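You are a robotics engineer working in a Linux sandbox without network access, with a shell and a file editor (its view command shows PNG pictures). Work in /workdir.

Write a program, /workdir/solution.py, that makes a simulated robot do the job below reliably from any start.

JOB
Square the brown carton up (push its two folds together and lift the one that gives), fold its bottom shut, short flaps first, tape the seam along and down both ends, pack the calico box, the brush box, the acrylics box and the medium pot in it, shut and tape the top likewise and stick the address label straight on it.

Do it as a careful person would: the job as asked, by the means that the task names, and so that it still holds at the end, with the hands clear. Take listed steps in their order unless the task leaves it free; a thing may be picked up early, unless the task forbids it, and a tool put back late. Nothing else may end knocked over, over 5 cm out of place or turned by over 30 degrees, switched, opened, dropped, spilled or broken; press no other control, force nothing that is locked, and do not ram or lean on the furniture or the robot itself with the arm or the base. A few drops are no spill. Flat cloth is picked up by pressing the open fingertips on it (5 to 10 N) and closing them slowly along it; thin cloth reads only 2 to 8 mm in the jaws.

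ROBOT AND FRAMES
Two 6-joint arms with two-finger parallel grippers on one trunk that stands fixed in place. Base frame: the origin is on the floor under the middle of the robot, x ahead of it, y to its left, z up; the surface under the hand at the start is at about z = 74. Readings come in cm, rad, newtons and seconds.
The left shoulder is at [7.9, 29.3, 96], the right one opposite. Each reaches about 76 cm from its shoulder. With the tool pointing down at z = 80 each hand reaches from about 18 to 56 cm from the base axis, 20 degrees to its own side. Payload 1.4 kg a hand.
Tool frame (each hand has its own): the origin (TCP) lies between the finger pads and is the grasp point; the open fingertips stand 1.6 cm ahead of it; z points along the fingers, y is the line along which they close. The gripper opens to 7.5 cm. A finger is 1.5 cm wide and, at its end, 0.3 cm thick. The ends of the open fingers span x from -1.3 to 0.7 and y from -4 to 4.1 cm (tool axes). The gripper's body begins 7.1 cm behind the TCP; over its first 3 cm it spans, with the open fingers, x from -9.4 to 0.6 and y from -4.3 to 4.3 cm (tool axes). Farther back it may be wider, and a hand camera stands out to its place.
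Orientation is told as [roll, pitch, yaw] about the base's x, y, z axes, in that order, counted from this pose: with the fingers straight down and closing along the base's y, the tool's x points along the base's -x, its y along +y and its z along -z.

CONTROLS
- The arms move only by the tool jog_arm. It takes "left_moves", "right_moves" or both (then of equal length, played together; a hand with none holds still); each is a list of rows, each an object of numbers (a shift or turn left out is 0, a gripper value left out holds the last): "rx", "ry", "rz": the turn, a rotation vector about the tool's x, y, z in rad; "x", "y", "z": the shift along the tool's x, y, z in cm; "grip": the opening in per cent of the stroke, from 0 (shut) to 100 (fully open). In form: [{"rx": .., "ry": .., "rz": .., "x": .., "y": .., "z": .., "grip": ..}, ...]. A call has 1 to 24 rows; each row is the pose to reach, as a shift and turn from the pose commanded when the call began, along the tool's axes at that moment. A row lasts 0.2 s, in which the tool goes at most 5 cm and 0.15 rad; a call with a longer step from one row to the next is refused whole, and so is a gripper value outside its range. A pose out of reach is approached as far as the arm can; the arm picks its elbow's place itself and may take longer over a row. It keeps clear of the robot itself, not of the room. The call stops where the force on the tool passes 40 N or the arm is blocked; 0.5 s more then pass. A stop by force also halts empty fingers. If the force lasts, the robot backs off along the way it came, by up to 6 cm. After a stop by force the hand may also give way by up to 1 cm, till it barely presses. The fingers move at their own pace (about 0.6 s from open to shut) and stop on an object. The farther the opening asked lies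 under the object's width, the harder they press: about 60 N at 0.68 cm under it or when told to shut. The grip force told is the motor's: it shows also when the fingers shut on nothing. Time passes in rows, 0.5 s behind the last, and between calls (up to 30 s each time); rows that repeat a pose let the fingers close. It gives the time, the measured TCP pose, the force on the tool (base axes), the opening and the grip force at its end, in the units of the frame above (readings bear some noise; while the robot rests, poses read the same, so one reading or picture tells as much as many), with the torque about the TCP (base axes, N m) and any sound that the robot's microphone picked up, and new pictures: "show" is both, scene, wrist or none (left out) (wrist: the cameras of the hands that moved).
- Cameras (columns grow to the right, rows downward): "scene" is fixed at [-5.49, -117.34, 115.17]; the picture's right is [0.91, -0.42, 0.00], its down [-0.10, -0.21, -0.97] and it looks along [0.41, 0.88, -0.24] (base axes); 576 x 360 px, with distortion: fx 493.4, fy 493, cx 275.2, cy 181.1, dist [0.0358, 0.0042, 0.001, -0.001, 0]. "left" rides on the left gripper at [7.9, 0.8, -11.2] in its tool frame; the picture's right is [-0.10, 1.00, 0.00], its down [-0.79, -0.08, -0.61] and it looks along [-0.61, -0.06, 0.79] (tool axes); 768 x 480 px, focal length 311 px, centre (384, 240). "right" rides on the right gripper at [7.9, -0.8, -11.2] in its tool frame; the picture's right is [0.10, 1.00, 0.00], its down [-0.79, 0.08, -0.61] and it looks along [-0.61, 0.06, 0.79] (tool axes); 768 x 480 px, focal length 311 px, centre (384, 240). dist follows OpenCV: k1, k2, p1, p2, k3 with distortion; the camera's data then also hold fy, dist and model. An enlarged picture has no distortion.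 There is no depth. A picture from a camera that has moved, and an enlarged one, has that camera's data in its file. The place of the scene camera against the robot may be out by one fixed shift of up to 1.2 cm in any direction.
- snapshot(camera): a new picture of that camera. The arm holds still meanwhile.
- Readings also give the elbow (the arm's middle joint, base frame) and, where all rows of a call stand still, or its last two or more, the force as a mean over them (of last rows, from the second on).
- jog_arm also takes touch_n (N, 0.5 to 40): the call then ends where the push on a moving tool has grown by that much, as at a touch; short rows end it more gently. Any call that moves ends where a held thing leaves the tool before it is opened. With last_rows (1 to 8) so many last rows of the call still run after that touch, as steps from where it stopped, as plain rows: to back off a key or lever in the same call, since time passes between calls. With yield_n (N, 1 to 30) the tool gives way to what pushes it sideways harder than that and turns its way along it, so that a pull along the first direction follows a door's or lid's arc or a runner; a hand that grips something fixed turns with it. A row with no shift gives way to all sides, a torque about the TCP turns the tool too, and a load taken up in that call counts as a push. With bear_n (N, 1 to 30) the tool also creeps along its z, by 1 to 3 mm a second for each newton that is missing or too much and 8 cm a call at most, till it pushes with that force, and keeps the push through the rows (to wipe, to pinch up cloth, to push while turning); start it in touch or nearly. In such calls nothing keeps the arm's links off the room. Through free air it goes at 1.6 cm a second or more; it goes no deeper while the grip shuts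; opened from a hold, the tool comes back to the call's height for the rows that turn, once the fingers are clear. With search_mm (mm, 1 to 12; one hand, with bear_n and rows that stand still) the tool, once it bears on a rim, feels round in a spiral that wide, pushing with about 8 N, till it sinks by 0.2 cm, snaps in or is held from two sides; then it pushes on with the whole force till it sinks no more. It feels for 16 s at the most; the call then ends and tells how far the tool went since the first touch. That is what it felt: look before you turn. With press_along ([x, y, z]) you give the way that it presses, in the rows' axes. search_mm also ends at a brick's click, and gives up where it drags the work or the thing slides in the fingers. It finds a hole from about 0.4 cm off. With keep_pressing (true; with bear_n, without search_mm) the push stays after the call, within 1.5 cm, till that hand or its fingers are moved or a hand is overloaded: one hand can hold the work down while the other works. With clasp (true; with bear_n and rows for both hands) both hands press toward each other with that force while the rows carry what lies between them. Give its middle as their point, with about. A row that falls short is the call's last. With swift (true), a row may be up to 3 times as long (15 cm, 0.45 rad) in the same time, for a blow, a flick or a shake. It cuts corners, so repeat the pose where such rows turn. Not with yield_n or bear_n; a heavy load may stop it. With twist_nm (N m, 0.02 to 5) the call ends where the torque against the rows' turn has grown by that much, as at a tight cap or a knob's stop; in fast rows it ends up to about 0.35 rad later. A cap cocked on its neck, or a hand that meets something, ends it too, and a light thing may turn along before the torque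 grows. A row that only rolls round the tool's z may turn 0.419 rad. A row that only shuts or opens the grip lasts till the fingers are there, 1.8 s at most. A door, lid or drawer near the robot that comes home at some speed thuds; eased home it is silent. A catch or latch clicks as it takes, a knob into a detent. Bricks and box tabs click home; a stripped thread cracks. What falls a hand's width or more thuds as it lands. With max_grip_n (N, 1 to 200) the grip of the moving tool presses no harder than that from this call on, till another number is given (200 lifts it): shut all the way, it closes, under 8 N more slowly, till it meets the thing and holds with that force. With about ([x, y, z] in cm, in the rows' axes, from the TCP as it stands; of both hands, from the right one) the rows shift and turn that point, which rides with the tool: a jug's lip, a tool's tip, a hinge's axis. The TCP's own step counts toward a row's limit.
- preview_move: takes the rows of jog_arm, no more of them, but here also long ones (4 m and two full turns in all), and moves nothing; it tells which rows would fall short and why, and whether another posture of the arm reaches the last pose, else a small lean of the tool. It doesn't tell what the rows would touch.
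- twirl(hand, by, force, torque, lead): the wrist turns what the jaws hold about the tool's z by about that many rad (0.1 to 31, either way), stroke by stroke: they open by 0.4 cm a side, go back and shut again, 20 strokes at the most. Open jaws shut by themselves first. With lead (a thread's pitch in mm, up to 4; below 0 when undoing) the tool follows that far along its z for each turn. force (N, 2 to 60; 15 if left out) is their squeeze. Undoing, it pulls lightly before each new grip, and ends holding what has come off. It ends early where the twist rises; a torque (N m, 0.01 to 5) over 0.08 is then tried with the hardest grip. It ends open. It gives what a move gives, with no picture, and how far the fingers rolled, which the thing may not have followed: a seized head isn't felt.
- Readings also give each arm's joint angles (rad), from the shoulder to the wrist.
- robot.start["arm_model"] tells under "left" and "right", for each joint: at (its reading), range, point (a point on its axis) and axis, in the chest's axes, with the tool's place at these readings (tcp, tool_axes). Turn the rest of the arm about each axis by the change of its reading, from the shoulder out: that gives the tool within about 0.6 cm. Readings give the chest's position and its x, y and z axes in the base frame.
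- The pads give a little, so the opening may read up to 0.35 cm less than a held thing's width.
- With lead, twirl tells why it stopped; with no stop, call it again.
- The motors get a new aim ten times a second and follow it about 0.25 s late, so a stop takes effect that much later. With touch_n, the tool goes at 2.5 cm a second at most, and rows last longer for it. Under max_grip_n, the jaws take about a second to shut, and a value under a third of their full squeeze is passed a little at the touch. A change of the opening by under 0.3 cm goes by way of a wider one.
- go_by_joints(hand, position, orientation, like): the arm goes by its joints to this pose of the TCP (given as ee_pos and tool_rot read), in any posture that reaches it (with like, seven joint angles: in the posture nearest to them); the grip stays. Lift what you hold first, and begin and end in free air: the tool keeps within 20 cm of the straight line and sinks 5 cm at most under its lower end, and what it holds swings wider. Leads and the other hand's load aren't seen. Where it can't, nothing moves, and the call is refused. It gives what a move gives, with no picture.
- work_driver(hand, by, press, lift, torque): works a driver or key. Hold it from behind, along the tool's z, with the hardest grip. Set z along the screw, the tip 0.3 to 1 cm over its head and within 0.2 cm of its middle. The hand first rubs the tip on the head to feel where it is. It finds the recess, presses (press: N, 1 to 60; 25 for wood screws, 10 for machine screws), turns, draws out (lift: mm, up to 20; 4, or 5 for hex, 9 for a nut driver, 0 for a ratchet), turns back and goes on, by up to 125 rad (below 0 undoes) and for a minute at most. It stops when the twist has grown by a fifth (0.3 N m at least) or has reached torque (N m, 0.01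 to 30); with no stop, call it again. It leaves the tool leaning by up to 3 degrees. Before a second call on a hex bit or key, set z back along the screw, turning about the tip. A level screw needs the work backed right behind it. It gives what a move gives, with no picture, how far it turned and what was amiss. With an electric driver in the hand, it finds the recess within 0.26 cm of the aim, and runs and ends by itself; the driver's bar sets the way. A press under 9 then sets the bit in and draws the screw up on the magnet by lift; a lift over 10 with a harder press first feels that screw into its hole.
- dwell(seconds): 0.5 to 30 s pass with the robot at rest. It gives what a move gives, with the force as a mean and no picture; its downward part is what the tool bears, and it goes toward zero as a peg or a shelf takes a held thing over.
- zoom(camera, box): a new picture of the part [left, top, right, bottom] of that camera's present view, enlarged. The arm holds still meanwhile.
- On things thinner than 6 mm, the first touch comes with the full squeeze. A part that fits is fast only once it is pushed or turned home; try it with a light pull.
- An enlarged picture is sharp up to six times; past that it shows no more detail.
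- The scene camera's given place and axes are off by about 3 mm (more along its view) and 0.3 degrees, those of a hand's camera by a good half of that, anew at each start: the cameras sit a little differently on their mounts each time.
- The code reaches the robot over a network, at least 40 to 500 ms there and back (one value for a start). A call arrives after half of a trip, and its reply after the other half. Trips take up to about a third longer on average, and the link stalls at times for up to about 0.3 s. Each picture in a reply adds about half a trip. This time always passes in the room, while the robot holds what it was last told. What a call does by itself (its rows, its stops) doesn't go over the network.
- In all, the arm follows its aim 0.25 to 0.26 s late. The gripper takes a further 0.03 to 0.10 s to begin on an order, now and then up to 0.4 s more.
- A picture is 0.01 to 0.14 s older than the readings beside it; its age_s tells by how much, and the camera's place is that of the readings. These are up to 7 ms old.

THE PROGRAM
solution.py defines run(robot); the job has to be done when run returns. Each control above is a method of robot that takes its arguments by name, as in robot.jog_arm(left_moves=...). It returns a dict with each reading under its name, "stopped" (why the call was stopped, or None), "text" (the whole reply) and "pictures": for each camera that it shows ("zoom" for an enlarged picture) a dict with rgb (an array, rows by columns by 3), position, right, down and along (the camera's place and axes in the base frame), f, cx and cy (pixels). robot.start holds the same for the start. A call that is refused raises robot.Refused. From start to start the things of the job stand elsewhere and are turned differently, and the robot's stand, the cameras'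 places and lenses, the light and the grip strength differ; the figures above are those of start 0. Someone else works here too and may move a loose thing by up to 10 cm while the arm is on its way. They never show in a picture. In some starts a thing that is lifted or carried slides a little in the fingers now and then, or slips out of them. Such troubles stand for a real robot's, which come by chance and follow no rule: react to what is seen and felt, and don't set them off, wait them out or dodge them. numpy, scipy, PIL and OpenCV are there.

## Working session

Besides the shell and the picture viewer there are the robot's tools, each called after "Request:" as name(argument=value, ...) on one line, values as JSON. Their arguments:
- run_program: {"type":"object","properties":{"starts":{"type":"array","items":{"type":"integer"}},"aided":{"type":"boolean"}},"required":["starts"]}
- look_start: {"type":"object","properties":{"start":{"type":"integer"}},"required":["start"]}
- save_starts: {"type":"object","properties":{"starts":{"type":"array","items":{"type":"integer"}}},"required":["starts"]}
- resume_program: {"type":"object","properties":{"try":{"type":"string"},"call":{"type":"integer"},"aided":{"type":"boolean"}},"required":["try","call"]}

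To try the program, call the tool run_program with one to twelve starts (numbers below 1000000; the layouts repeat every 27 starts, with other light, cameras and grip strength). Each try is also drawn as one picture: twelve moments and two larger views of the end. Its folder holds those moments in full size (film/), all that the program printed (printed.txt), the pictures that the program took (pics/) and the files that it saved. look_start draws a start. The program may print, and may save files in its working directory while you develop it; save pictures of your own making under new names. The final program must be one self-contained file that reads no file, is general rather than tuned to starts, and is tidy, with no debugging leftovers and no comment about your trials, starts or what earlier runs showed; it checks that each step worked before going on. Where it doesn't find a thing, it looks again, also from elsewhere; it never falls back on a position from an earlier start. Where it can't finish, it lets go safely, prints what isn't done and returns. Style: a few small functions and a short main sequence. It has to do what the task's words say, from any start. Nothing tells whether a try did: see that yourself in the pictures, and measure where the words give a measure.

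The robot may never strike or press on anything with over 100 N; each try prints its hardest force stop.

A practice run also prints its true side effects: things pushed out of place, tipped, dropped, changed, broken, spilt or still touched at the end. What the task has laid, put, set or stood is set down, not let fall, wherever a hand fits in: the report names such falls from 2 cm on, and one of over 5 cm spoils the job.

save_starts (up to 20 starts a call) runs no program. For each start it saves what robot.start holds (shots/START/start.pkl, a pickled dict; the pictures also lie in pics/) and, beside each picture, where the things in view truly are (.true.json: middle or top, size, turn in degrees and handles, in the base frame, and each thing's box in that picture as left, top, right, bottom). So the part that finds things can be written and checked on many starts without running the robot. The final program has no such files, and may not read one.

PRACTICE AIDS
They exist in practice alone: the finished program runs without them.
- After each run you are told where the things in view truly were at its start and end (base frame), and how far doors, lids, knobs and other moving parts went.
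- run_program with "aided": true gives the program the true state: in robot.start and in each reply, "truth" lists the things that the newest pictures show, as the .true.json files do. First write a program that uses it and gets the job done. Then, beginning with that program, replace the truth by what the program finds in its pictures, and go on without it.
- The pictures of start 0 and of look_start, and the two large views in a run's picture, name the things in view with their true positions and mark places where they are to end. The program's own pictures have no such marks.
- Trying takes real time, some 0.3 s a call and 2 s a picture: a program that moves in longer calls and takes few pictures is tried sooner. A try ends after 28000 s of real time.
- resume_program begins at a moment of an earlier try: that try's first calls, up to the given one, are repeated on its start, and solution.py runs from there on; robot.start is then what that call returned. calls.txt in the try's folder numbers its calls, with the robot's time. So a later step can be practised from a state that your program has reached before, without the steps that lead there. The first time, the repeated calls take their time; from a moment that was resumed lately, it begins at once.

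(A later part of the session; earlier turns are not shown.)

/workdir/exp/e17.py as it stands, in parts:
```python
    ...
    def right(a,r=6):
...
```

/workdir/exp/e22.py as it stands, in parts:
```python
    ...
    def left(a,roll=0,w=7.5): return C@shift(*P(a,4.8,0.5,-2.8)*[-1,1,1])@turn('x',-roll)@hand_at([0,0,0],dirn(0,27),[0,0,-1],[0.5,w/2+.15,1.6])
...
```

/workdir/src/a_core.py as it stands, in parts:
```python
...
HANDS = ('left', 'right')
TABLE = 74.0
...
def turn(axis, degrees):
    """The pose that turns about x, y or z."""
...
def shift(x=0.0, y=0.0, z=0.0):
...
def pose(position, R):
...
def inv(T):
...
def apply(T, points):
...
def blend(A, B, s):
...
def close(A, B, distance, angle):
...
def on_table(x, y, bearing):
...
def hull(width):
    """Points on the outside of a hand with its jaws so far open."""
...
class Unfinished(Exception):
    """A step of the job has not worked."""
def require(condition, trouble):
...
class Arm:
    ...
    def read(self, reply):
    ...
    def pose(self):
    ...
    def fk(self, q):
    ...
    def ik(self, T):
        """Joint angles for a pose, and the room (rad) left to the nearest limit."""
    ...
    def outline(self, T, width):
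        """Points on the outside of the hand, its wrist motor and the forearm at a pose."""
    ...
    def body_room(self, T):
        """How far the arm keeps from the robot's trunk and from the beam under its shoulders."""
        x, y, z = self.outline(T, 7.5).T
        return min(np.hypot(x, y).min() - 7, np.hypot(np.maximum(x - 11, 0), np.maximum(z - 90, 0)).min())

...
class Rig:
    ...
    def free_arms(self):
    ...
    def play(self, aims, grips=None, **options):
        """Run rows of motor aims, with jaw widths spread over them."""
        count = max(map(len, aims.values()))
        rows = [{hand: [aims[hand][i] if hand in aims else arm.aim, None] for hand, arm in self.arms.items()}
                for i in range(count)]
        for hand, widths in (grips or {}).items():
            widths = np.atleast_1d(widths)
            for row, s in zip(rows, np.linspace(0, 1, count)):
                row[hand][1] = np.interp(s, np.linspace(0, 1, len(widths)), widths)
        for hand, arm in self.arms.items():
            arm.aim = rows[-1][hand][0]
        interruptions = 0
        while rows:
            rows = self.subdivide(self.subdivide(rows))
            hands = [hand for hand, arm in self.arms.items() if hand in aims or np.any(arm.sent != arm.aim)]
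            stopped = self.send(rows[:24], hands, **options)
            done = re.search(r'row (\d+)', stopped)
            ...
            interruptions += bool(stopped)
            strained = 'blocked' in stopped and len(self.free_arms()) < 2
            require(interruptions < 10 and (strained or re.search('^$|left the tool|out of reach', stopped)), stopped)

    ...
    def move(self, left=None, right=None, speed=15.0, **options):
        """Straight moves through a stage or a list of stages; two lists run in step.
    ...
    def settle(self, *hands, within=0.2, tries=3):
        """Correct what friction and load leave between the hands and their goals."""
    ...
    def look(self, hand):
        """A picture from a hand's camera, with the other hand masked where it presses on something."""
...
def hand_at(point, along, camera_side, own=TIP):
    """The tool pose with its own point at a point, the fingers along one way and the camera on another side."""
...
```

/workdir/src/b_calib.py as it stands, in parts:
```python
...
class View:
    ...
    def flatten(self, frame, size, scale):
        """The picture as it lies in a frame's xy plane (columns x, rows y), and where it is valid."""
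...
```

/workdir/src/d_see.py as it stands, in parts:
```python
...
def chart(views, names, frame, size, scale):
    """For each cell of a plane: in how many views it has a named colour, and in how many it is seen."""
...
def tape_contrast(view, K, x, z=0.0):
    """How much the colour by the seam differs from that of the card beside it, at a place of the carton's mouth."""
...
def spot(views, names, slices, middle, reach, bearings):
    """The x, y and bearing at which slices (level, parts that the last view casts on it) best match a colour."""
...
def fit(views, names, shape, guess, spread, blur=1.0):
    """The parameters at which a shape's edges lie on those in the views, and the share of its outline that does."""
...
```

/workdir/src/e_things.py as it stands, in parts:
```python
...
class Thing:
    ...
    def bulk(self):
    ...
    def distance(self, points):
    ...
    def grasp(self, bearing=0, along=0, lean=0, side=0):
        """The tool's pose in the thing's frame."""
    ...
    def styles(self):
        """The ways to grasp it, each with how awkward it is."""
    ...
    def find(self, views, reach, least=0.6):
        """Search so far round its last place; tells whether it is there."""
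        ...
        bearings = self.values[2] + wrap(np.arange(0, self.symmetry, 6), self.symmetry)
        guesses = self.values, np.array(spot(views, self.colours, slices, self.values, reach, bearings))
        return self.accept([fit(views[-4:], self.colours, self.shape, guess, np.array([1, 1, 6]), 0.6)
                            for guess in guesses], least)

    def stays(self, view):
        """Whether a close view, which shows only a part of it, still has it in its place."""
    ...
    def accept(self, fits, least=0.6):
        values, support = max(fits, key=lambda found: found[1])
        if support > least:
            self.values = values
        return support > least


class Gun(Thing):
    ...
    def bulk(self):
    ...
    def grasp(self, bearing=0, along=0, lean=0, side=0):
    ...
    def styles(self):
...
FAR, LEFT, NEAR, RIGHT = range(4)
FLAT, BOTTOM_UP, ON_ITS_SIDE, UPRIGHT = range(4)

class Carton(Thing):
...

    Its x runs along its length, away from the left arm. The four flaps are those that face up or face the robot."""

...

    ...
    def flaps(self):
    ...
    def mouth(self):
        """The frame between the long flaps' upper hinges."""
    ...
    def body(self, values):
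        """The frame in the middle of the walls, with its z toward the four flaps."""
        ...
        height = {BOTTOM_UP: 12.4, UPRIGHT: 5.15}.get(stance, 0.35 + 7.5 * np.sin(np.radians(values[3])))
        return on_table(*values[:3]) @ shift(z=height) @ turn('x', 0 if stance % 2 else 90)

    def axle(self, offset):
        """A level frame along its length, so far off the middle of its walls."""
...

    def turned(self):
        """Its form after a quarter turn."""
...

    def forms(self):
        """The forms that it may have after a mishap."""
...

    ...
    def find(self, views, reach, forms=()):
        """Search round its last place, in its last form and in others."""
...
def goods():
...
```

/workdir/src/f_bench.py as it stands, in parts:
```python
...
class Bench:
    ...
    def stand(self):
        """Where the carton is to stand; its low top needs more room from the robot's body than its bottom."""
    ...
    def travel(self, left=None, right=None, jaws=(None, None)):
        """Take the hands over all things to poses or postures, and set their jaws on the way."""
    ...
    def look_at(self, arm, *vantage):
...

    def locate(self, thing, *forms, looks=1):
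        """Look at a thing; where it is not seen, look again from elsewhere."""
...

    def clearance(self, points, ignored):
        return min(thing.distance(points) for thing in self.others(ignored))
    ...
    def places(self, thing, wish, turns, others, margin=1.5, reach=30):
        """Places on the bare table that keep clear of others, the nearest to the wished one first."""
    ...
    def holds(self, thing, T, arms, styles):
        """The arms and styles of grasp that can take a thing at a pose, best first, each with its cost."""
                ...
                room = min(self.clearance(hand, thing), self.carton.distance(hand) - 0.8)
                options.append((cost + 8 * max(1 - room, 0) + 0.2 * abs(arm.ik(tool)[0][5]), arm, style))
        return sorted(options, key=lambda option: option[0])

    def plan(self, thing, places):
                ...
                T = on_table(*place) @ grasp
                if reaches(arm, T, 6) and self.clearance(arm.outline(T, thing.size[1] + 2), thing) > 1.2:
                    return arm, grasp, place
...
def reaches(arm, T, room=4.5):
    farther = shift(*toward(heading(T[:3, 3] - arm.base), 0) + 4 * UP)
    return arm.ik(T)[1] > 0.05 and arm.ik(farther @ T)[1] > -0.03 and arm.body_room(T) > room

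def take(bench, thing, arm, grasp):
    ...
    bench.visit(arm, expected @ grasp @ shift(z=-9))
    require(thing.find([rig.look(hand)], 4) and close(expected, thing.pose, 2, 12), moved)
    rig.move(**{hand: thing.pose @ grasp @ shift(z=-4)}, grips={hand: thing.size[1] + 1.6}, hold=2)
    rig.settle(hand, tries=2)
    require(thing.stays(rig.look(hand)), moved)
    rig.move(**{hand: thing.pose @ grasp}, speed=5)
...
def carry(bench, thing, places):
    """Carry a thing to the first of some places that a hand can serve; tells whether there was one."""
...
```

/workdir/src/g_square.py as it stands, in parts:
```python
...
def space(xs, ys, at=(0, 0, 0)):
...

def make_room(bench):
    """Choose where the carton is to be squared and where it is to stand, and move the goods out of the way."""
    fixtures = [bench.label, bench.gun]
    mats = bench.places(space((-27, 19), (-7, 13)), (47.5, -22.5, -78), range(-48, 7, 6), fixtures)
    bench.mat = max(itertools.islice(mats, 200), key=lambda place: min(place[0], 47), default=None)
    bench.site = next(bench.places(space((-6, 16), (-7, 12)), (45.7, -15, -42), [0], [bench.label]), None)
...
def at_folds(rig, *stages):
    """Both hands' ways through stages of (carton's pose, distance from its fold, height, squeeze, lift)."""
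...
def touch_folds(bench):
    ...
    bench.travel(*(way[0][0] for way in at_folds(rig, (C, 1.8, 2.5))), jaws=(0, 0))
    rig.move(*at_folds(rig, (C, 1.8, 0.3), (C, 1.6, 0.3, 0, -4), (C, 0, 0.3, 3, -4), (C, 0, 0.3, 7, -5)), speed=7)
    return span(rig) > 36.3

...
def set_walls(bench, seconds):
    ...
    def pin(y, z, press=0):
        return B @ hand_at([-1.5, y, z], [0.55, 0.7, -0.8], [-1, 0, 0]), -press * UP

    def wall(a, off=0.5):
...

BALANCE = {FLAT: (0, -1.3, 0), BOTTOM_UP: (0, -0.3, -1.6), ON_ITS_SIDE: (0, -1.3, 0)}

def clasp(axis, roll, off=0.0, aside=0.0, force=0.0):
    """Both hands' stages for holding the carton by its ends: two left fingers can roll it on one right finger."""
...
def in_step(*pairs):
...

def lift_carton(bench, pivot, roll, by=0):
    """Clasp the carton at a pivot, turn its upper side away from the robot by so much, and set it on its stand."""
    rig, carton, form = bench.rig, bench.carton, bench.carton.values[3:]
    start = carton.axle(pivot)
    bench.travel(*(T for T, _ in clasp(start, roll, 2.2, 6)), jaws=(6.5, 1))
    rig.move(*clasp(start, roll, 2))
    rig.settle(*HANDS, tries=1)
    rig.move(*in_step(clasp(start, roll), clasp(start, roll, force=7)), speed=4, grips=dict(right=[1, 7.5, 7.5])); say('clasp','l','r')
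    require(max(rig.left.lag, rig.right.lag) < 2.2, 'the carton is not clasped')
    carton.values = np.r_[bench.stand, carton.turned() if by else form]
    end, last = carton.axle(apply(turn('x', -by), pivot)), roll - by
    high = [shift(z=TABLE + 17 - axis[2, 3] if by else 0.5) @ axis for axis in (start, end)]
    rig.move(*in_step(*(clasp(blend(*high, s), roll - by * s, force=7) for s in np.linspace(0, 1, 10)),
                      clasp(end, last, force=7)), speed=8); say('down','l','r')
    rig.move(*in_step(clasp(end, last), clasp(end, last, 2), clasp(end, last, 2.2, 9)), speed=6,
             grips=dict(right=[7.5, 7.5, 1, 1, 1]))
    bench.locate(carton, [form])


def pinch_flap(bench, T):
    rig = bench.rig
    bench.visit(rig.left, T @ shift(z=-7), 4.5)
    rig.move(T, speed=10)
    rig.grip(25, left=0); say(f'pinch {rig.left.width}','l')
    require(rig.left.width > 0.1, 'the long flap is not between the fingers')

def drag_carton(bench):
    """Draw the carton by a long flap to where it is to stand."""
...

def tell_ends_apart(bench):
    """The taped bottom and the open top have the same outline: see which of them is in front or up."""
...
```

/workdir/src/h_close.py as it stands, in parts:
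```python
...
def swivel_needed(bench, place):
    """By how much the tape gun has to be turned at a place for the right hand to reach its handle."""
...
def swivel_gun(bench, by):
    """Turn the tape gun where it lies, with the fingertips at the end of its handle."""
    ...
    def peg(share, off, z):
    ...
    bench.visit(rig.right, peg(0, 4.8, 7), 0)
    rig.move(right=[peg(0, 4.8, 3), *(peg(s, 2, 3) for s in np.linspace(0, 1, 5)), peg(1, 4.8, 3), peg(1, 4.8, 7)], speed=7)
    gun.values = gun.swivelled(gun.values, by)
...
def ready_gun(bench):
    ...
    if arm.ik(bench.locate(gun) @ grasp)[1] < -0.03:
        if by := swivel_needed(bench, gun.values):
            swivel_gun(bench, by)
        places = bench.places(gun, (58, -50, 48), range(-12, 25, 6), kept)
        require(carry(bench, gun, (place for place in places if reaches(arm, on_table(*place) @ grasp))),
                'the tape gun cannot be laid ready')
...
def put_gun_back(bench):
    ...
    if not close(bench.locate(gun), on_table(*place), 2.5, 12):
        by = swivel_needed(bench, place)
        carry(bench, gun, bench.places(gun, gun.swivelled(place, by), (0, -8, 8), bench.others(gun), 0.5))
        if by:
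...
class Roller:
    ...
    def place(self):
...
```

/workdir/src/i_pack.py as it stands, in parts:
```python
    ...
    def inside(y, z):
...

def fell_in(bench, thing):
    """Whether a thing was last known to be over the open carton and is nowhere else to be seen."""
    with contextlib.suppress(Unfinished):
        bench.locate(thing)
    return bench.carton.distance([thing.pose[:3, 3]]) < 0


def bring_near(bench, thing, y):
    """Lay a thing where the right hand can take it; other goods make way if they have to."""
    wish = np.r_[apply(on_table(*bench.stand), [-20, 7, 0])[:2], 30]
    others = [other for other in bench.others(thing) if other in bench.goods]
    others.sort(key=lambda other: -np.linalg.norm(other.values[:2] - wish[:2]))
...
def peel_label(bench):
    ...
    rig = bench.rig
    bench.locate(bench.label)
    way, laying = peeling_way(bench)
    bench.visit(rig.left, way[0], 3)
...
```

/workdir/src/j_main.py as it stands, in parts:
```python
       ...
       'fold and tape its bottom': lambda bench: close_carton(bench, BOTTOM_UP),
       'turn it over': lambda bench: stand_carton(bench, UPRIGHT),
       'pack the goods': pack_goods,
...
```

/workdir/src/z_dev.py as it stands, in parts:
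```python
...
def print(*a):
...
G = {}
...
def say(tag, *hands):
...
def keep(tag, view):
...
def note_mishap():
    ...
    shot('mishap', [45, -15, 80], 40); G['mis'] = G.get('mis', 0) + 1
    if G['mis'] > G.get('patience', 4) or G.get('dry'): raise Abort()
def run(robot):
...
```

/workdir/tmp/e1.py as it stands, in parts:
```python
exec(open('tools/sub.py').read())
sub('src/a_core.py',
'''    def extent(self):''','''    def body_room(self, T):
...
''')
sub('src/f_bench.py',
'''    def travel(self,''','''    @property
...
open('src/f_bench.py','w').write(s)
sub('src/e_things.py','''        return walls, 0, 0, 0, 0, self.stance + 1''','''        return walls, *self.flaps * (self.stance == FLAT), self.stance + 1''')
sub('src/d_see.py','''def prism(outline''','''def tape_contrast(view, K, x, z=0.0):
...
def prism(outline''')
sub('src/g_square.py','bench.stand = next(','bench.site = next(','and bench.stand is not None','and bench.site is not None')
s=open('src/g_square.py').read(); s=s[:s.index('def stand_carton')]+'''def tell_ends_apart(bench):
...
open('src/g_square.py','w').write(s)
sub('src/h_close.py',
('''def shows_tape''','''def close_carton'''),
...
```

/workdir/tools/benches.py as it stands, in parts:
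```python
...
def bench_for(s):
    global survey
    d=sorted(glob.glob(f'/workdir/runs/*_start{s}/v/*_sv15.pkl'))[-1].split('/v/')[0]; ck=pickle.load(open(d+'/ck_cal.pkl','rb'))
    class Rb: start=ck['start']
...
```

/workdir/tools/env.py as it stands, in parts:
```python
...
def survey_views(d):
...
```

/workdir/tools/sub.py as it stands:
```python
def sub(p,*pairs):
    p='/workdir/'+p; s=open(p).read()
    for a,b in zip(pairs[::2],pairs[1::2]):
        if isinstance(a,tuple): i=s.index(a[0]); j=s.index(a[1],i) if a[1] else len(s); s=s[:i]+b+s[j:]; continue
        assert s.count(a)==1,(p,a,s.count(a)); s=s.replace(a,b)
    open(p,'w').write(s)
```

View /workdir/tmp/o.png

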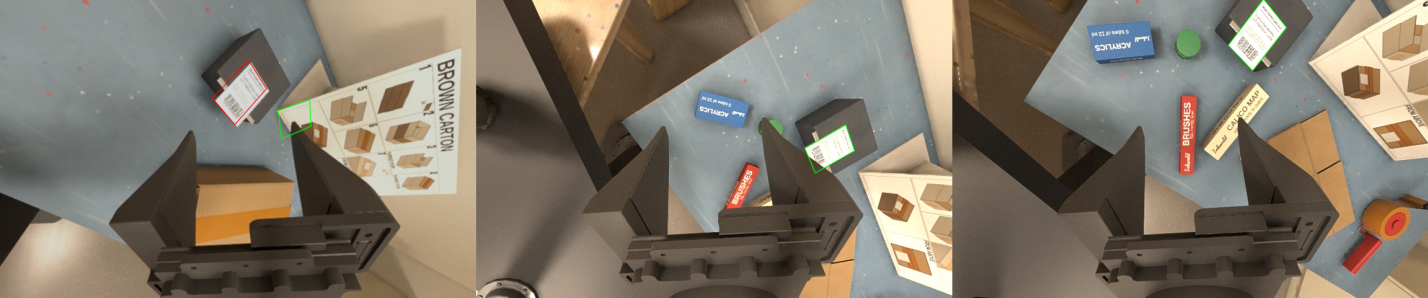

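```bash
cd /workdir && cat > tmp/e.py <<'E'
exec(open('tools/sub.py').read())
sub('src/a_core.py',
'''        """How far the arm keeps from the robot's trunk and from the beam under its shoulders."""
        x, y, z = self.outline(T, 7.5).T
''','''        """How far the arm keeps from the trunk and the beam under the shoulders, truly and as its motors read."""
        x, y, z = np.r_[self.outline(T, 7.5), self.outline(self.fk(self.ik(T)[0] - self.offset), 7.5) - self.drift].T
''',
'''            strained = 'blocked' in stopped and len(self.free_arms()) < 2
''','''            strained = 'blocked' in stopped and (len(self.free_arms()) < 2 or 'blocked (' not in stopped)
''')
sub('src/e_things.py',
'''        guesses = self.values, np.array(spot(views, self.colours, slices, self.values, reach, bearings))
        return self.accept([fit(views[-4:], self.colours, self.shape, guess, np.array([1, 1, 6]), 0.6)
                            for guess in guesses], least)
''','''        colours = self.colours + ['card'] * (reach < 6 and 'cream' in self.colours)   # cream in the hand's shadow
        guesses = self.values, np.array(spot(views, colours, slices, self.values, reach, bearings))
        return self.accept([fit(views[-4:], colours, self.shape, guess, np.array([1, 1, 6]), 0.6)
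                            for guess in guesses], least)
''',
'''        values, support = max(fits, key=lambda found: found[1])
        if support > least:
            self.values = values
''','''        self.hunch, support = max(fits, key=lambda found: found[1])
        if support > least:
            self.values = self.hunch
''',
'FLAT, BOTTOM_UP, ON_ITS_SIDE, UPRIGHT = range(4)','FLAT, BOTTOM_UP, ON_ITS_SIDE, UPRIGHT, TIPPED_OVER = range(5)',
'''The four flaps are those that face up or face the robot."""''','''The four flaps are the bottom's till that is turned down."""''',
"turn('x', 0 if stance % 2 else 90)","turn('x', (90, 0, 90, 0, -90)[stance])",
('    def turned(self):','    def forms(self):'),'''    def form_in(self, stance):
        """Its form once it is turned into a stance."""
        if self.stance in (FLAT, stance):
            return *self.values[3:8], stance
        return 90, *[90 * (stance == BOTTOM_UP)] * 4, stance

''')
sub('src/f_bench.py',
('    def locate(self','    def clearance'),'''    def locate(self, thing, *forms, looks=1, first=None):
        """Look at a thing; where it is not seen, look again from elsewhere, and then at what was most like it."""
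        thing.hunch = thing.values
        for reaches in ((12, 20, 50), (50, 50)):
            target, views = np.r_[thing.hunch[:2], TABLE + 0.7 * thing.bulk()[0][:, 2].max()], []
            arms = sorted(self.rig.free_arms(), key=lambda arm: (arm is not first) * np.linalg.norm(arm.base - target))
            for k, reach in enumerate(reaches):
                back = k + 2 * (self.rig.right not in arms)
                views.append(self.look_at(arms[-(k % 2)], target, (36, 42, 46, 48, 46)[back], (60, 50, 40, 45, 30)[back]))
                if any(thing.find(views[skipped:], reach, *forms) for skipped in range(len(views) - looks + 1)):
                    return thing.pose
        raise Unfinished(f'the {thing.name} is not to be found')

''',
'''                options.append((cost + 8 * max(1 - room, 0) + 0.2 * abs(arm.ik(tool)[0][5]), arm, style))
''','''                cost += 8 * max(1 - room, 0) + max(6.5 - arm.body_room(tool), 0) + 0.2 * abs(arm.ik(tool)[0][5])
                options.append((cost, arm, style))
''',
"reaches(arm, T, 6) and","reaches(arm, T, 6.5) and",
"return arm.ik(T)[1] > 0.05 and arm.ik(farther @ T)[1] > -0.03 and arm.body_room(T) > room",
"""return (arm.ik(T)[1] > 0.05 and arm.ik(farther @ T)[1] > -0.03
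            and all(arm.body_room(T @ shift(z=-back)) > room for back in (0, 9)))""",
"close(expected, thing.pose, 2, 12), moved)","close(expected, thing.pose, 3, 12), moved)",
"require(thing.stays(rig.look(hand)), moved)","require(thing is bench.gun or thing.stays(rig.look(hand)), moved)")
sub('src/g_square.py',
'''    rig.move(*at_folds(rig, (C, 1.8, 0.3), (C, 1.6, 0.3, 0, -4), (C, 0, 0.3, 3, -4), (C, 0, 0.3, 7, -5)), speed=7)
''','''    rig.move(*at_folds(rig, (C, 1.8, 0.3), (C, 1.7, 0.3, 0, -2), (C, 1.6, 0.3, 0, -4), (C, 0, 0.3, 3, -4),
                       (C, 0, 0.3, 7, -5)), speed=3.5)
''',
"BALANCE = {FLAT: (0, -1.3, 0), BOTTOM_UP: (0, -0.3, -1.6), ON_ITS_SIDE: (0, -1.3, 0)}",
"PIVOTS = {BOTTOM_UP: (0, -3.6, 1.2), ON_ITS_SIDE: (0, -1.3, 1.7)}   # its weight does not swing it past the turn",
('def lift_carton','def pinch_flap'),'''def lift_carton(bench, pivot, roll, by=0):
    """Clasp the carton at a pivot, roll its upper side away from the robot just over the table, and set it down."""
    rig, carton, form = bench.rig, bench.carton, bench.carton.values[3:]
    start = carton.axle(pivot)
    corners = apply(inv(start) @ carton.pose, carton.bulk()[0])
    bench.travel(*(T for T, _ in clasp(start, roll, 2.2, 6)), jaws=(6.5, 1))
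    rig.move(*clasp(start, roll, 2))
    rig.settle(*HANDS, tries=1)
    rig.move(*in_step(clasp(start, roll), clasp(start, roll, force=8)), speed=4, grips=dict(right=[1, 7.5, 7.5])); say('clasp','l','r')
    require(max(rig.left.lag, rig.right.lag) < 2.2, 'the carton is not clasped')
    carton.values = np.r_[carton.values[:3], carton.form_in(carton.stance % 4 + 1) if by else form]
    carton.values[:3] = bench.stand
    end, last = carton.axle(apply(turn('x', -by), pivot)), roll - by

    def under_way(share):
        axis = blend(start, end, share)
        axis[2, 3] = TABLE + 0.5 + by / 90 - apply(turn('x', -by * share), corners)[:, 2].min()
        return clasp(axis, roll - by * share, force=8)
    rig.move(*in_step(*map(under_way, np.linspace(0, 1, 10)), clasp(end, last, force=8)), speed=8); say('down','l','r')
    rig.move(*in_step(clasp(end, last), clasp(end, last, 2), clasp(end, last, 2.2, 9)), speed=6,
             grips=dict(right=[7.5, 7.5, 1, 1, 1]))
    bench.locate(carton, [form])


''',
('def tell_ends_apart',None),'''def next_lift(bench, turning):
    """Give the carton a quarter turn; or set it on its stand, also where the left hand lacks the room for a turn."""
    carton = bench.carton
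    pivot = PIVOTS.get(carton.stance, (0, -1.3, 0))
    hand = clasp(carton.axle(pivot), 35, 3)[0][0]
    if carton.stance == FLAT and bench.label.distance(apply(hand, hull(6.5))) < 2:
        lift_carton(bench, (0, 0, 3.5), 35)
    elif turning and (on_stand(bench) or bench.rig.left.body_room(hand) > 5.5):
        lift_carton(bench, pivot, 35, 90)
    else:
        lift_carton(bench, (0, 2, 1), 0)


def on_stand(bench):
    return close(bench.carton.pose, on_table(*bench.stand), 2.5, 7)


def stand_carton(bench, stance):
    """Bring the carton into a stance on the place where it is to stand."""
    carton = bench.carton
    for _ in range(8):
        if carton.stance == stance and on_stand(bench):
            return
        if carton.stance == stance and carton.flaps[LEFT] < 70:
            drag_carton(bench)
        else:
            next_lift(bench, carton.stance != stance)
    raise Unfinished('the carton does not stand as it should')


def find_bottom(bench):
    """The half-shut carton has much the same outline in all stances: see from which edge the tape runs down its end."""
    carton, above = bench.carton, bench.view
    near = bench.look_at(bench.rig.left, apply(carton.pose, [-11, 0, 8]), 38, 40, carton.values[2] - 8)
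    for turns in (0, 3, 1, 2):
        twin, stance = copy.copy(carton), (carton.stance - 1 + turns) % 4 + 1
        twin.values = np.r_[carton.values[:3], carton.form_in(stance)]
        if not turns or twin.find([near, above], 8):
            bottom = twin.body(twin.values) @ turn('x', 0 if stance == BOTTOM_UP else 180) @ shift(z=4.8)
            near.info = 'carton', twin.values.copy(), stance, True; keep('bottom',near); print('strip',stance,[round(100*tape_contrast(near, bottom, -11.35, z)) for z in (-2.7, -3.7, -4.7)])
            if min(tape_contrast(near, bottom, -11.35, z) for z in (-2.7, -3.7, -4.7)) > 0.15 or G.get('dry'):
                carton.values = twin.values
                return
    raise Unfinished('the taped bottom is not to be seen')


def turn_over(bench):
    for _ in range(8):
        if bench.carton.stance != BOTTOM_UP:
            find_bottom(bench)
        if bench.carton.stance == UPRIGHT:
            return
        next_lift(bench, True)
    raise Unfinished('the carton does not turn over')
''')
sub('src/h_close.py',
"[peg(0, 4.8, 3), *(peg(s, 2, 3) for s in np.linspace(0, 1, 5)), peg(1, 4.8, 3), peg(1, 4.8, 7)]","[peg(0, 4.8, 2), *(peg(s, 2, 2) for s in np.linspace(0, 1, 5)), peg(1, 4.8, 2), peg(1, 4.8, 7)]",
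'''        by = swivel_needed(bench, place)
        carry(''','''        if by := swivel_needed(bench, gun.values):
            swivel_gun(bench, by)
        by = swivel_needed(bench, place)
        carry(''')
sub('src/i_pack.py',
('def fell_in','def bring_near'),'''def fell_in(bench, thing):
    """Whether a thing that was last known over the open carton is nowhere on the table, and its colour shows inside."""
    with contextlib.suppress(Unfinished):
        bench.locate(thing)
    if bench.carton.distance([thing.pose[:3, 3]]) > 0:
        return False
    view = bench.look_at(bench.rig.right, bench.carton.mouth[:3, 3], 26); keep('inside',view)
    return chart([view], thing.colours, bench.carton.pose @ shift(-10, -6.5, 4), (20, 13), 2)[0].sum() > 20


''')
sub('src/j_main.py',"lambda bench: stand_carton(bench, UPRIGHT)","turn_over")
sub('src/z_dev.py',"G.get('patience', 4)","G.get('patience', 9)")
E
python3 tmp/e.py; grep -h "blocked" runs/1*_start*/out.txt | sed -E 's/.*blocked/blocked/; s/[0-9]+//g' | cut -c1-70 | sort | uniq -c; cat tools/dry.py | head -60
```

```text
      2 blocked
     12 blocked (hand on something outside)
      1 blocked (hand on the robot's body)
      2 blocked; the commanded pose is now the measured one.
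# dry run of solution.py with an ideal robot from saved survey views: python3 tools/dry.py [run dirs]
import sys,pickle,os,glob,re
os.environ['OPENBLAS_NUM_THREADS']='1'
import numpy as np,cv2
dirs=[os.path.abspath(d if '/' in d else sorted(glob.glob(f'/workdir/runs/*_start{d}/v/*_sv15.pkl'))[-1].split('/v/')[0]) for d in sys.argv[1:] or ['0']]
_d='/workdir/tmp/dry/'+'_'.join(sys.argv[1:]).replace('/','');os.makedirs(_d,exist_ok=True);os.chdir(_d)
for d in dirs:
    open('out.txt','w').close()
    g={'__name__':'sol'};exec(compile(open('/workdir/solution.py').read().replace('np.arange(-9.5, -15, -0.8)','np.arange(-9.9, -12.4, -0.8)'),'/workdir/solution.py','exec'),g)
    c=dict(g)
    for f in('body','clash'): exec(open(f'/workdir/tools/{f}.py').read(),c)
    G=g['G']; G['dry']=True; resumed=g['RESUME'] and len(sys.argv)==1
    ck=pickle.load(open(sorted(glob.glob(g['RESUME']))[0] if resumed else d+'/ck_cal.pkl','rb'))
    if not resumed: g['RESUME']=None
    def survey(rig):
        V=[]
        for f in sorted(glob.glob(d+'/v/*_sv*.pkl')):
            e=pickle.load(open(f,'rb')); v=g['View'].__new__(g['View']); v.__dict__.update(e); v.rgb=cv2.imdecode(e['rgb'],1); v.free=cv2.imdecode(e['free'],0); v.grey=rig.arms[v.hand].grey; V.append(v)
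        for h,a in rig.arms.items(): a.__dict__.update(ck['arms'][h])
        return V
    g['survey']=survey; g['checkpoint']=lambda n:None; g['keep']=g['shot']=lambda *a,**k:None
    _b={}
    def env():
        b=G['S'].get('bench'); B={}
        for th in b.things if b else []:
            if th.name=='carton':
                for i,s in enumerate(th.shape(th.values)): B[f'carton{i}']=(c['Cvx'](s),np.eye(4))
            else:
                for i,s in enumerate(th.bulk()):
                    k=th.name[:5]+str(i)
                    if k not in _b: _b[k]=c['Cvx'](s if k=='addre0' else np.r_[s,s*[1,1,0]])
                    B[k]=(_b[k],th.pose)
        return B
    class Fake:
        class Refused(Exception): pass
        def __init__(s):
            s.start=dict(ck['start']);s.start.pop('truth',None);s.a={h:g['Arm'](h,s.start) for h in g['HANDS']};s.q={h:ck['arms'][h]['sent'] for h in s.a};s.w={h:ck['arms'][h]['width'] for h in s.a};s.t=0
        def jog_arm(s,**k):
            r=dict(s.start,text='',stopped=None); Q={}; arms=G['rig'].arms
            for h,a in s.a.items():
                T=a.fk(s.q[h]);worst=9;A=arms[h];Q[h]=[]; w0=s.w[h]
                for m in k.get(h+'_moves',[]):
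                    s.q[h],room=a.ik(T@g['pose']([m['x'],m['y'],m['z']],g['matrix']([m['rx'],m['ry'],m['rz']])));s.w[h]=m.get('grip',s.w[h]/.075)*.075
                lag=A.lead*g['FRICTION']/(g['FRICTION']+g['PLAY'])+A.strain(A.goal)
                if h+'_moves' in k:
                    import inspect
                    T,P,X=A.chain(s.q[h]-lag); F=np.linalg.norm(np.linalg.solve(np.c_[np.cross(X,T[:3,3]-P),X],lag*g['STIFFNESS'])[:3]); e=g['gap'](T,A.fk(s.q[h]))[0]
                    if e-.38*F>3.9: g['print']('  ','>'.join(f[3] for f in inspect.stack()[5:9][::-1] if f[3] not in('run','experiment','<lambda>','steps','move','run_joints','persevere','close_carton')),G['rec'].n,f'block{h[0]} {5+.38*F-e:.1f} F{F:.0f}')
                r[h+'_joint angles']=list(np.insert(s.q[h]-lag-A.bias,2,0));r[h+'_gripper_width']=max(s.w[h],.3)
            s.t+=.2*max(len(k.get(h+'_moves',[])) for h in s.a)+.8; r['time']=s.t
            return r
        def snapshot(s,camera): return dict(pictures=ck['start']['pictures'])
        def zoom(s,camera,box): return dict(pictures={'zoom':ck['start']['pictures']['scene']})
        def dwell(s,seconds): s.t+=seconds; return s.jog_arm()
    rj=g['Rig'].run_joints
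    def run_joints(rig,paths,grips=None,**k):
        import inspect
        E=env(); W={}; moving=inspect.stack()[1][3]=="move"; n=max(map(len,paths.values())); o=[]
        for h,p in paths.items():
            q=np.array([s[0] for s in p])-rig.arms[h].offset; x=np.maximum(g['LIMITS'][:,0]-q,q-g['LIMITS'][:,1]).max(0)
```

```bash
cd /workdir && cat > tmp/e.py <<'E'
exec(open('tools/sub.py').read())
sub('src/i_pack.py',"    bench.locate(bench.label)\n","    bench.locate(bench.label, first=rig.left)\n")
sub('src/g_square.py',"bench.carton.values[3:]\n    start","bench.carton.values[3:].copy()\n    start",
'''    carton.values = np.r_[carton.values[:3], carton.form_in(carton.stance % 4 + 1) if by else form]
''','''    carton.values[3:] = carton.form_in(carton.stance % 4 + 1) if by else form
''')
E
python3 tmp/e.py; cat > tmp/a.py <<'E'
exec(open('tools/benches.py').read())
o=[]
for s in [63,68,10,24,33,43,58,61,65,67,74,75,19,0,1,2,3]:
    b=bench_for(s); mats=list(itertools.islice(b.places(space((-27, 19), (-7, 13)), (47.5, -22.5, -78), range(-48, 7, 6), [b.label,b.gun]),200))
    room=lambda p:b.rig.left.body_room(on_table(*p)@shift(-7.5)@hand_at([-1.5,-14,2],[0.55, 0.7, -0.8], [-1, 0, 0]))
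    m=max(mats,key=lambda p:min(p[0],47)); m2=max(mats,key=lambda p:min(room(p),6))
    print(s,m,round(room(m),1),m2,round(room(m2),1))
E
python3 tmp/a.py
```

```text
63 [ 47.5 -22.5 -78. ] 1.1 [ 50.5 -22.5 -96. ] 6.6
68 [ 47.5 -22.5 -78. ] 3.5 [ 49.  -22.5 -90. ] 6.4
10 [ 47.5 -22.5 -72. ] 2.3 [ 50.5 -30.  -96. ] 6.5
24 [ 47.5 -24.  -90. ] 4.5 [ 49. -24. -96.] 7.2
33 [ 47.5 -22.5 -78. ] 3.8 [ 50.5 -22.5 -84. ] 6.2
43 [ 47.5 -22.5 -78. ] 3.6 [ 49.  -22.5 -90. ] 6.5
58 [ 47.5 -22.5 -72. ] 2.7 [  52.  -30. -102.] 8.8
61 [ 47.5 -22.5 -72. ] 2.7 [ 47.5 -25.5 -96. ] 6.4
65 [ 49. -24. -84.] 5.3 [ 47.5 -22.5 -96. ] 6.9
67 [ 47.5 -22.5 -72. ] 2.7 [  47.5  -24.  -102. ] 8.4
74 [ 47.5 -22.5 -72. ] 2.2 [ 50.5 -30.  -96. ] 6.5
75 [ 47.5 -22.5 -72. ] 2.5 [  50.5  -27.  -102. ] 8.7
19 [  44.5   -7.5 -102. ] 4.4 [  37.  -27. -126.] 7.3
0 [ 47.5 -22.5 -78. ] 3.3 [ 49. -24. -90.] 6.2
1 [ 47.5 -22.5 -78. ] 3.2 [ 49.  -22.5 -90. ] 6.2
2 [ 47.5 -22.5 -72. ] 2.3 [  46.   -19.5 -102. ] 6.9
3 [ 47.5 -22.5 -84. ] 4.1 [ 49.  -22.5 -90. ] 6.2
```

```bash
cd /workdir && cat > tmp/e.py <<'E'
exec(open('tools/sub.py').read())
sub('src/g_square.py',
'''    fixtures = [bench.label, bench.gun]
''','''    def room_from_body(place):
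        return min(place[0], 47) + min(bench.rig.left.body_room(on_table(*place) @ shift(-7.5) @ pinning(-14, 2)), 3)
    fixtures = [bench.label, bench.gun]
''',"key=lambda place: min(place[0], 47)","key=room_from_body",
'''def make_room(bench):''','''def pinning(y, z):
    """The left fingertips over the lying carton's lowest flap, from the middle of its lower wall."""
    return hand_at([-1.5, y, z], [0.55, 0.7, -0.8], [-1, 0, 0])


def make_room(bench):''',
"B @ hand_at([-1.5, y, z], [0.55, 0.7, -0.8], [-1, 0, 0]), -press","B @ pinning(y, z), -press")
E
python3 tmp/e.py; ./go end; time ./dryall 63 68 10 24 33 43 58 61 65 67 74 75 1 3 5 8 12 15 17 18 22 23 25 26 0 2 19 | cut -c1-190
```

```text
13:40:11Traceback (most recent call last):
  File "<stdin>", line 15, in <module>
ValueError: could not convert string to float: '1,'

real	7m50.149s
user	15m7.269s
sys	0m5.117s
```

```bash
cd /workdir && sed -i "s/('##','style','end ')/('##','style','end ','strip','tape ','label ','inhand','tip ')/" dryall && (echo '#!/bin/bash'; sed -n '/^python3/,$p' dryall) > drysum && chmod +x drysum && ./drysum | cut -c1-170; tail -qn1 tmp/d/{1,63,10}.txt
```

```text
19 Mishap: the brush box cannot be moved out of the way.
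19 at [17] make_room>set_aside
19 EXC Abort() experiment:2077 > steps:2075 > persevere:1870 > note_mishap:2004
22 Traceback (most recent call last):
22 File "/workdir/tools/dry.py", line 5, in <module>
22 dirs=[os.path.abspath(d if '/' in d else sorted(glob.glob(f'/workdir/runs/*_start{d}/v/*_sv15.pkl'))[-1].split('/v/')[0]) for d in sys.argv[1:] or ['0']]
22 ~~~~~~~~~~~~~~~~~~~~~~~~~~~~~~~~~~~~~~~~~~~~~~~~~~~~~~~~~~~^^^^
22 IndexError: list index out of range
close_carton>roll_right_flap lC n=25: 0: 0.1 body-carton4, 1: 0.1 body-carton4, 2: 0.1 body-carton4
close_carton>bar_long_flaps>T LR n=25: 12: 1.7 tipA-body, 15: 1.7 tipA-body, 74: 1.7 tipA-body
close_carton>bar_long_flaps LR n=25: 0: 2.2 tipA-body, 1: 2.2 tipA-body, 2: 2.2 tipA-body
close_carton>bar_long_flaps lC n=25: 0: -0.2 body-carton4, 1: -0.2 body-carton4, 2: -0.2 body-carton4
roll_to>roll LR n=25: 0: 3.1 tipA-groller, 1: 3.1 tipA-groller, 2: 3.1 tipA-groller
lean along_seam left n=24: 8: -16 , 1: -14 , 2: -14 
run_tape>along_seam LR n=25: 0: 3.1 tipA-groller, 1: 3.1 tipA-groller, 2: 3.1 tipA-groller
down_near_end>roll rK n=25: 0: 2.0 motor-trunk, 1: 2.0 motor-trunk, 2: 2.0 motor-trunk
lean brace left n=11: 8: -11 , 1: -10 , 2: -10 
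roll_to>roll rK n=25: 0: 1.7 motor-trunk, 1: 1.7 motor-trunk, 2: 1.7 motor-trunk
set_walls blockl n=21: 74: -1.3 F13, 15: -0.5 F13, 75: -0.3 F13
lean fold_short_flaps right n=1: 1: -9 
lean roll_right_flap right n=7: 1: -9 , 12: -9 , 15: -9 
brace blockl n=10: 17: -0.8 F19, 1: -0.3 F20, 2: -0.3 F20
lean lift_carton right n=1: 1: -9 
slide_flat>touch_folds lE n=1: 2: 0.3 finA-calic0
carry>take lE n=5: 43: 0.1 finA-addre0, 26: 0.2 finB-addre0, 2: 0.5 finA-addre0
next_lift>lift_carton lC n=7: 75: -1.4 body-carton4, 10: -1.4 body-carton6, 74: -1.0 body-carton5
lift_carton blockr n=3: 17: 1.0 F3, 26: 1.0 F3, 3: 1.1 F4
push_folds>follow lE n=3: 5: 0.2 body-addre1, 74: 0.3 body-addre1, 12: 0.4 finA-calic0
next_lift>lift_carton lE n=4: 23: 0.2 finA-calic0, 8: 0.3 finA-calic0, 43: 0.3 finA-calic0
look_at>visit>T LR n=1: 10: 3.2 j5-cam
lean swivel_gun right n=1: 10: -10 
push_folds>touch_folds lE n=1: 12: 0.3 finA-calic0
next_lift>lift_carton rC n=2: 12: -1.4 body-carton10, 15: -0.5 body-carton4
touch_folds blockr n=1: 26: -0.4 F10
lean crease_long_flap left n=1: 63: -9 
end 408 calls 994 s real 32 cpu 32
end 430 calls 1050 s real 42 cpu 42
end 431 calls 1044 s real 37 cpu 37
```

```bash
cd /workdir && cat > tmp/a.py <<'E'
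exec(open('tools/benches.py').read())
b=bench_for(19)
for t in b.things: print(t.name,t.values[:3])
th=b.goods[1]
H=b.holds(th,th.pose,b.rig.free_arms(),th.styles()); print(len(H),[(round(c,1),a.hand,s) for c,a,s in H[:4]])
for a in b.rig.arms.values():
    o=[]
    for s in th.styles():
        T=th.pose@th.grasp(*s)
        if a.ik(T)[1]>.05: o.append((round(min(a.body_room(T),a.body_room(T@shift(z=-9))),1),round(a.body_room(T),1),s))
    print(a.hand,sorted(o)[-4:])
E
python3 tmp/a.py 2>&1 | sed 's/np.float64//g'; grep -h "lift_carton" tmp/d/75.txt tmp/d/12.txt| cut -c1-150; cat tmp/d/19.txt | head; ls -d runs/*_start19
```

```text
carton [  30.38  -26.15 -130.49]
tape gun [ 20.34 -52.5  -26.78]
address label [ 65.38  -2.23 -49.71]
calico box [ 46.25  -2.77 -15.97]
brush box [ 43.68   5.53 -21.37]
acrylics box [ 46.22  23.03 -83.3 ]
medium pot [57.32  8.43  0.11]
123 [((0.4), 'right', (180, 0.0, 0, 0)), ((0.7), 'left', (0, 0.0, -10, 0)), ((1.0), 'left', (0, -2.5, 0, 0)), ((1.1), 'right', (180, 0.0, 10, 0))]
left [((19.2), (20.3), (0, 5.0, -20, -12)), ((19.5), (20.1), (0, 0.0, -10, -12)), ((19.8), (19.8), (0, 2.5, -10, -12)), ((20.0), (20.0), (0, -2.5, 0, -12))]
right [((18.0), (19.3), (0, 5.0, -10, 12)), ((18.1), (18.8), (0, 0.0, 0, 12)), ((18.2), (18.2), (0, -2.5, 10, 12)), ((18.6), (18.6), (0, 2.5, 0, 12))]
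   next_lift>lift_carton 62 lC -1.4 body-carton4 @2/20
   next_lift>lift_carton 26 rC -1.4 body-carton10 @4/20
## dry 59_start19
Mishap: the brush box cannot be moved out of the way.
   at [17] make_room>set_aside
EXC Abort() experiment:2077 > steps:2075 > persevere:1870 > note_mishap:2004
end 17 calls 34 s real 8 cpu 8
runs/059_start19
```

```bash
cd /workdir && cat > tools/t_map.py <<'E'
exec(open('tools/benches.py').read())
ims=[]
for s in map(int,sys.argv[1:]):
    b=bench_for(s); d=sorted(glob.glob(f'/workdir/runs/*_start{s}/v/*_sv15.pkl'))[-1].split('/v/')[0]; V,_=survey_views(d)
    F=[v.flatten(shift(*b.CORNER),(100,150),4) for v in V]
    im=np.ma.median(np.ma.array([f for f,m in F],mask=[np.repeat(m[...,None]==0,3,2) for f,m in F]),axis=0).filled(0).astype(np.uint8)[:,:,::-1].copy()
    cv2.drawContours(im,cv2.findContours(cv2.resize(b.bare,None,fx=4,fy=4,interpolation=0),cv2.RETR_LIST,1)[0],-1,(0,255,0))
    for t in b.things:
        for p in t.bulk(): cv2.polylines(im,[((apply(t.pose,p[:len(p)//2])-b.CORNER)[:,:2]*4).astype(np.int32)],True,(0,0,255))
    ims.append(im.transpose(1,0,2)[::-1,::-1])
cv2.imwrite('tmp/o.png',np.hstack(ims))
E
python3 tools/t_map.py 19 75
```

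```text
(no output)
```

View /workdir/tmp/o.png

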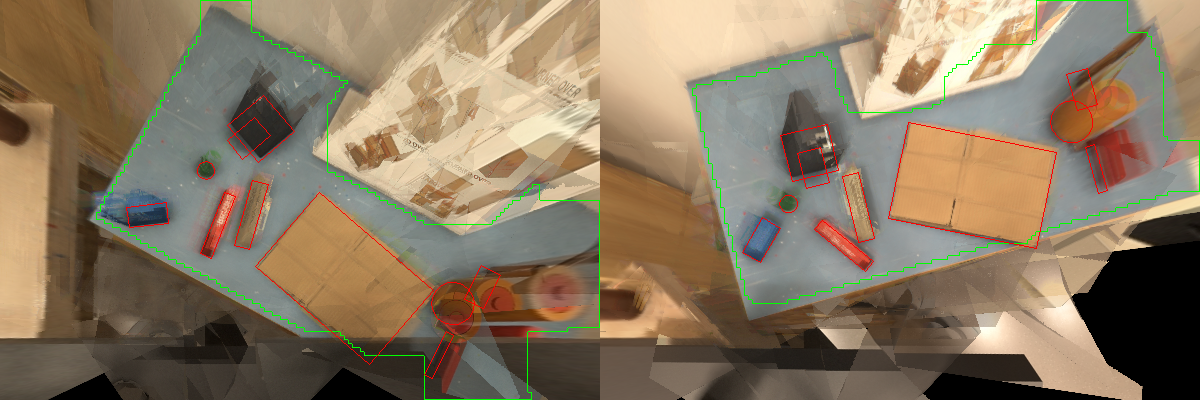

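```bash
cd /workdir && cp -r src bak/src_111 && ./go end
```

```text
13:48:35
```

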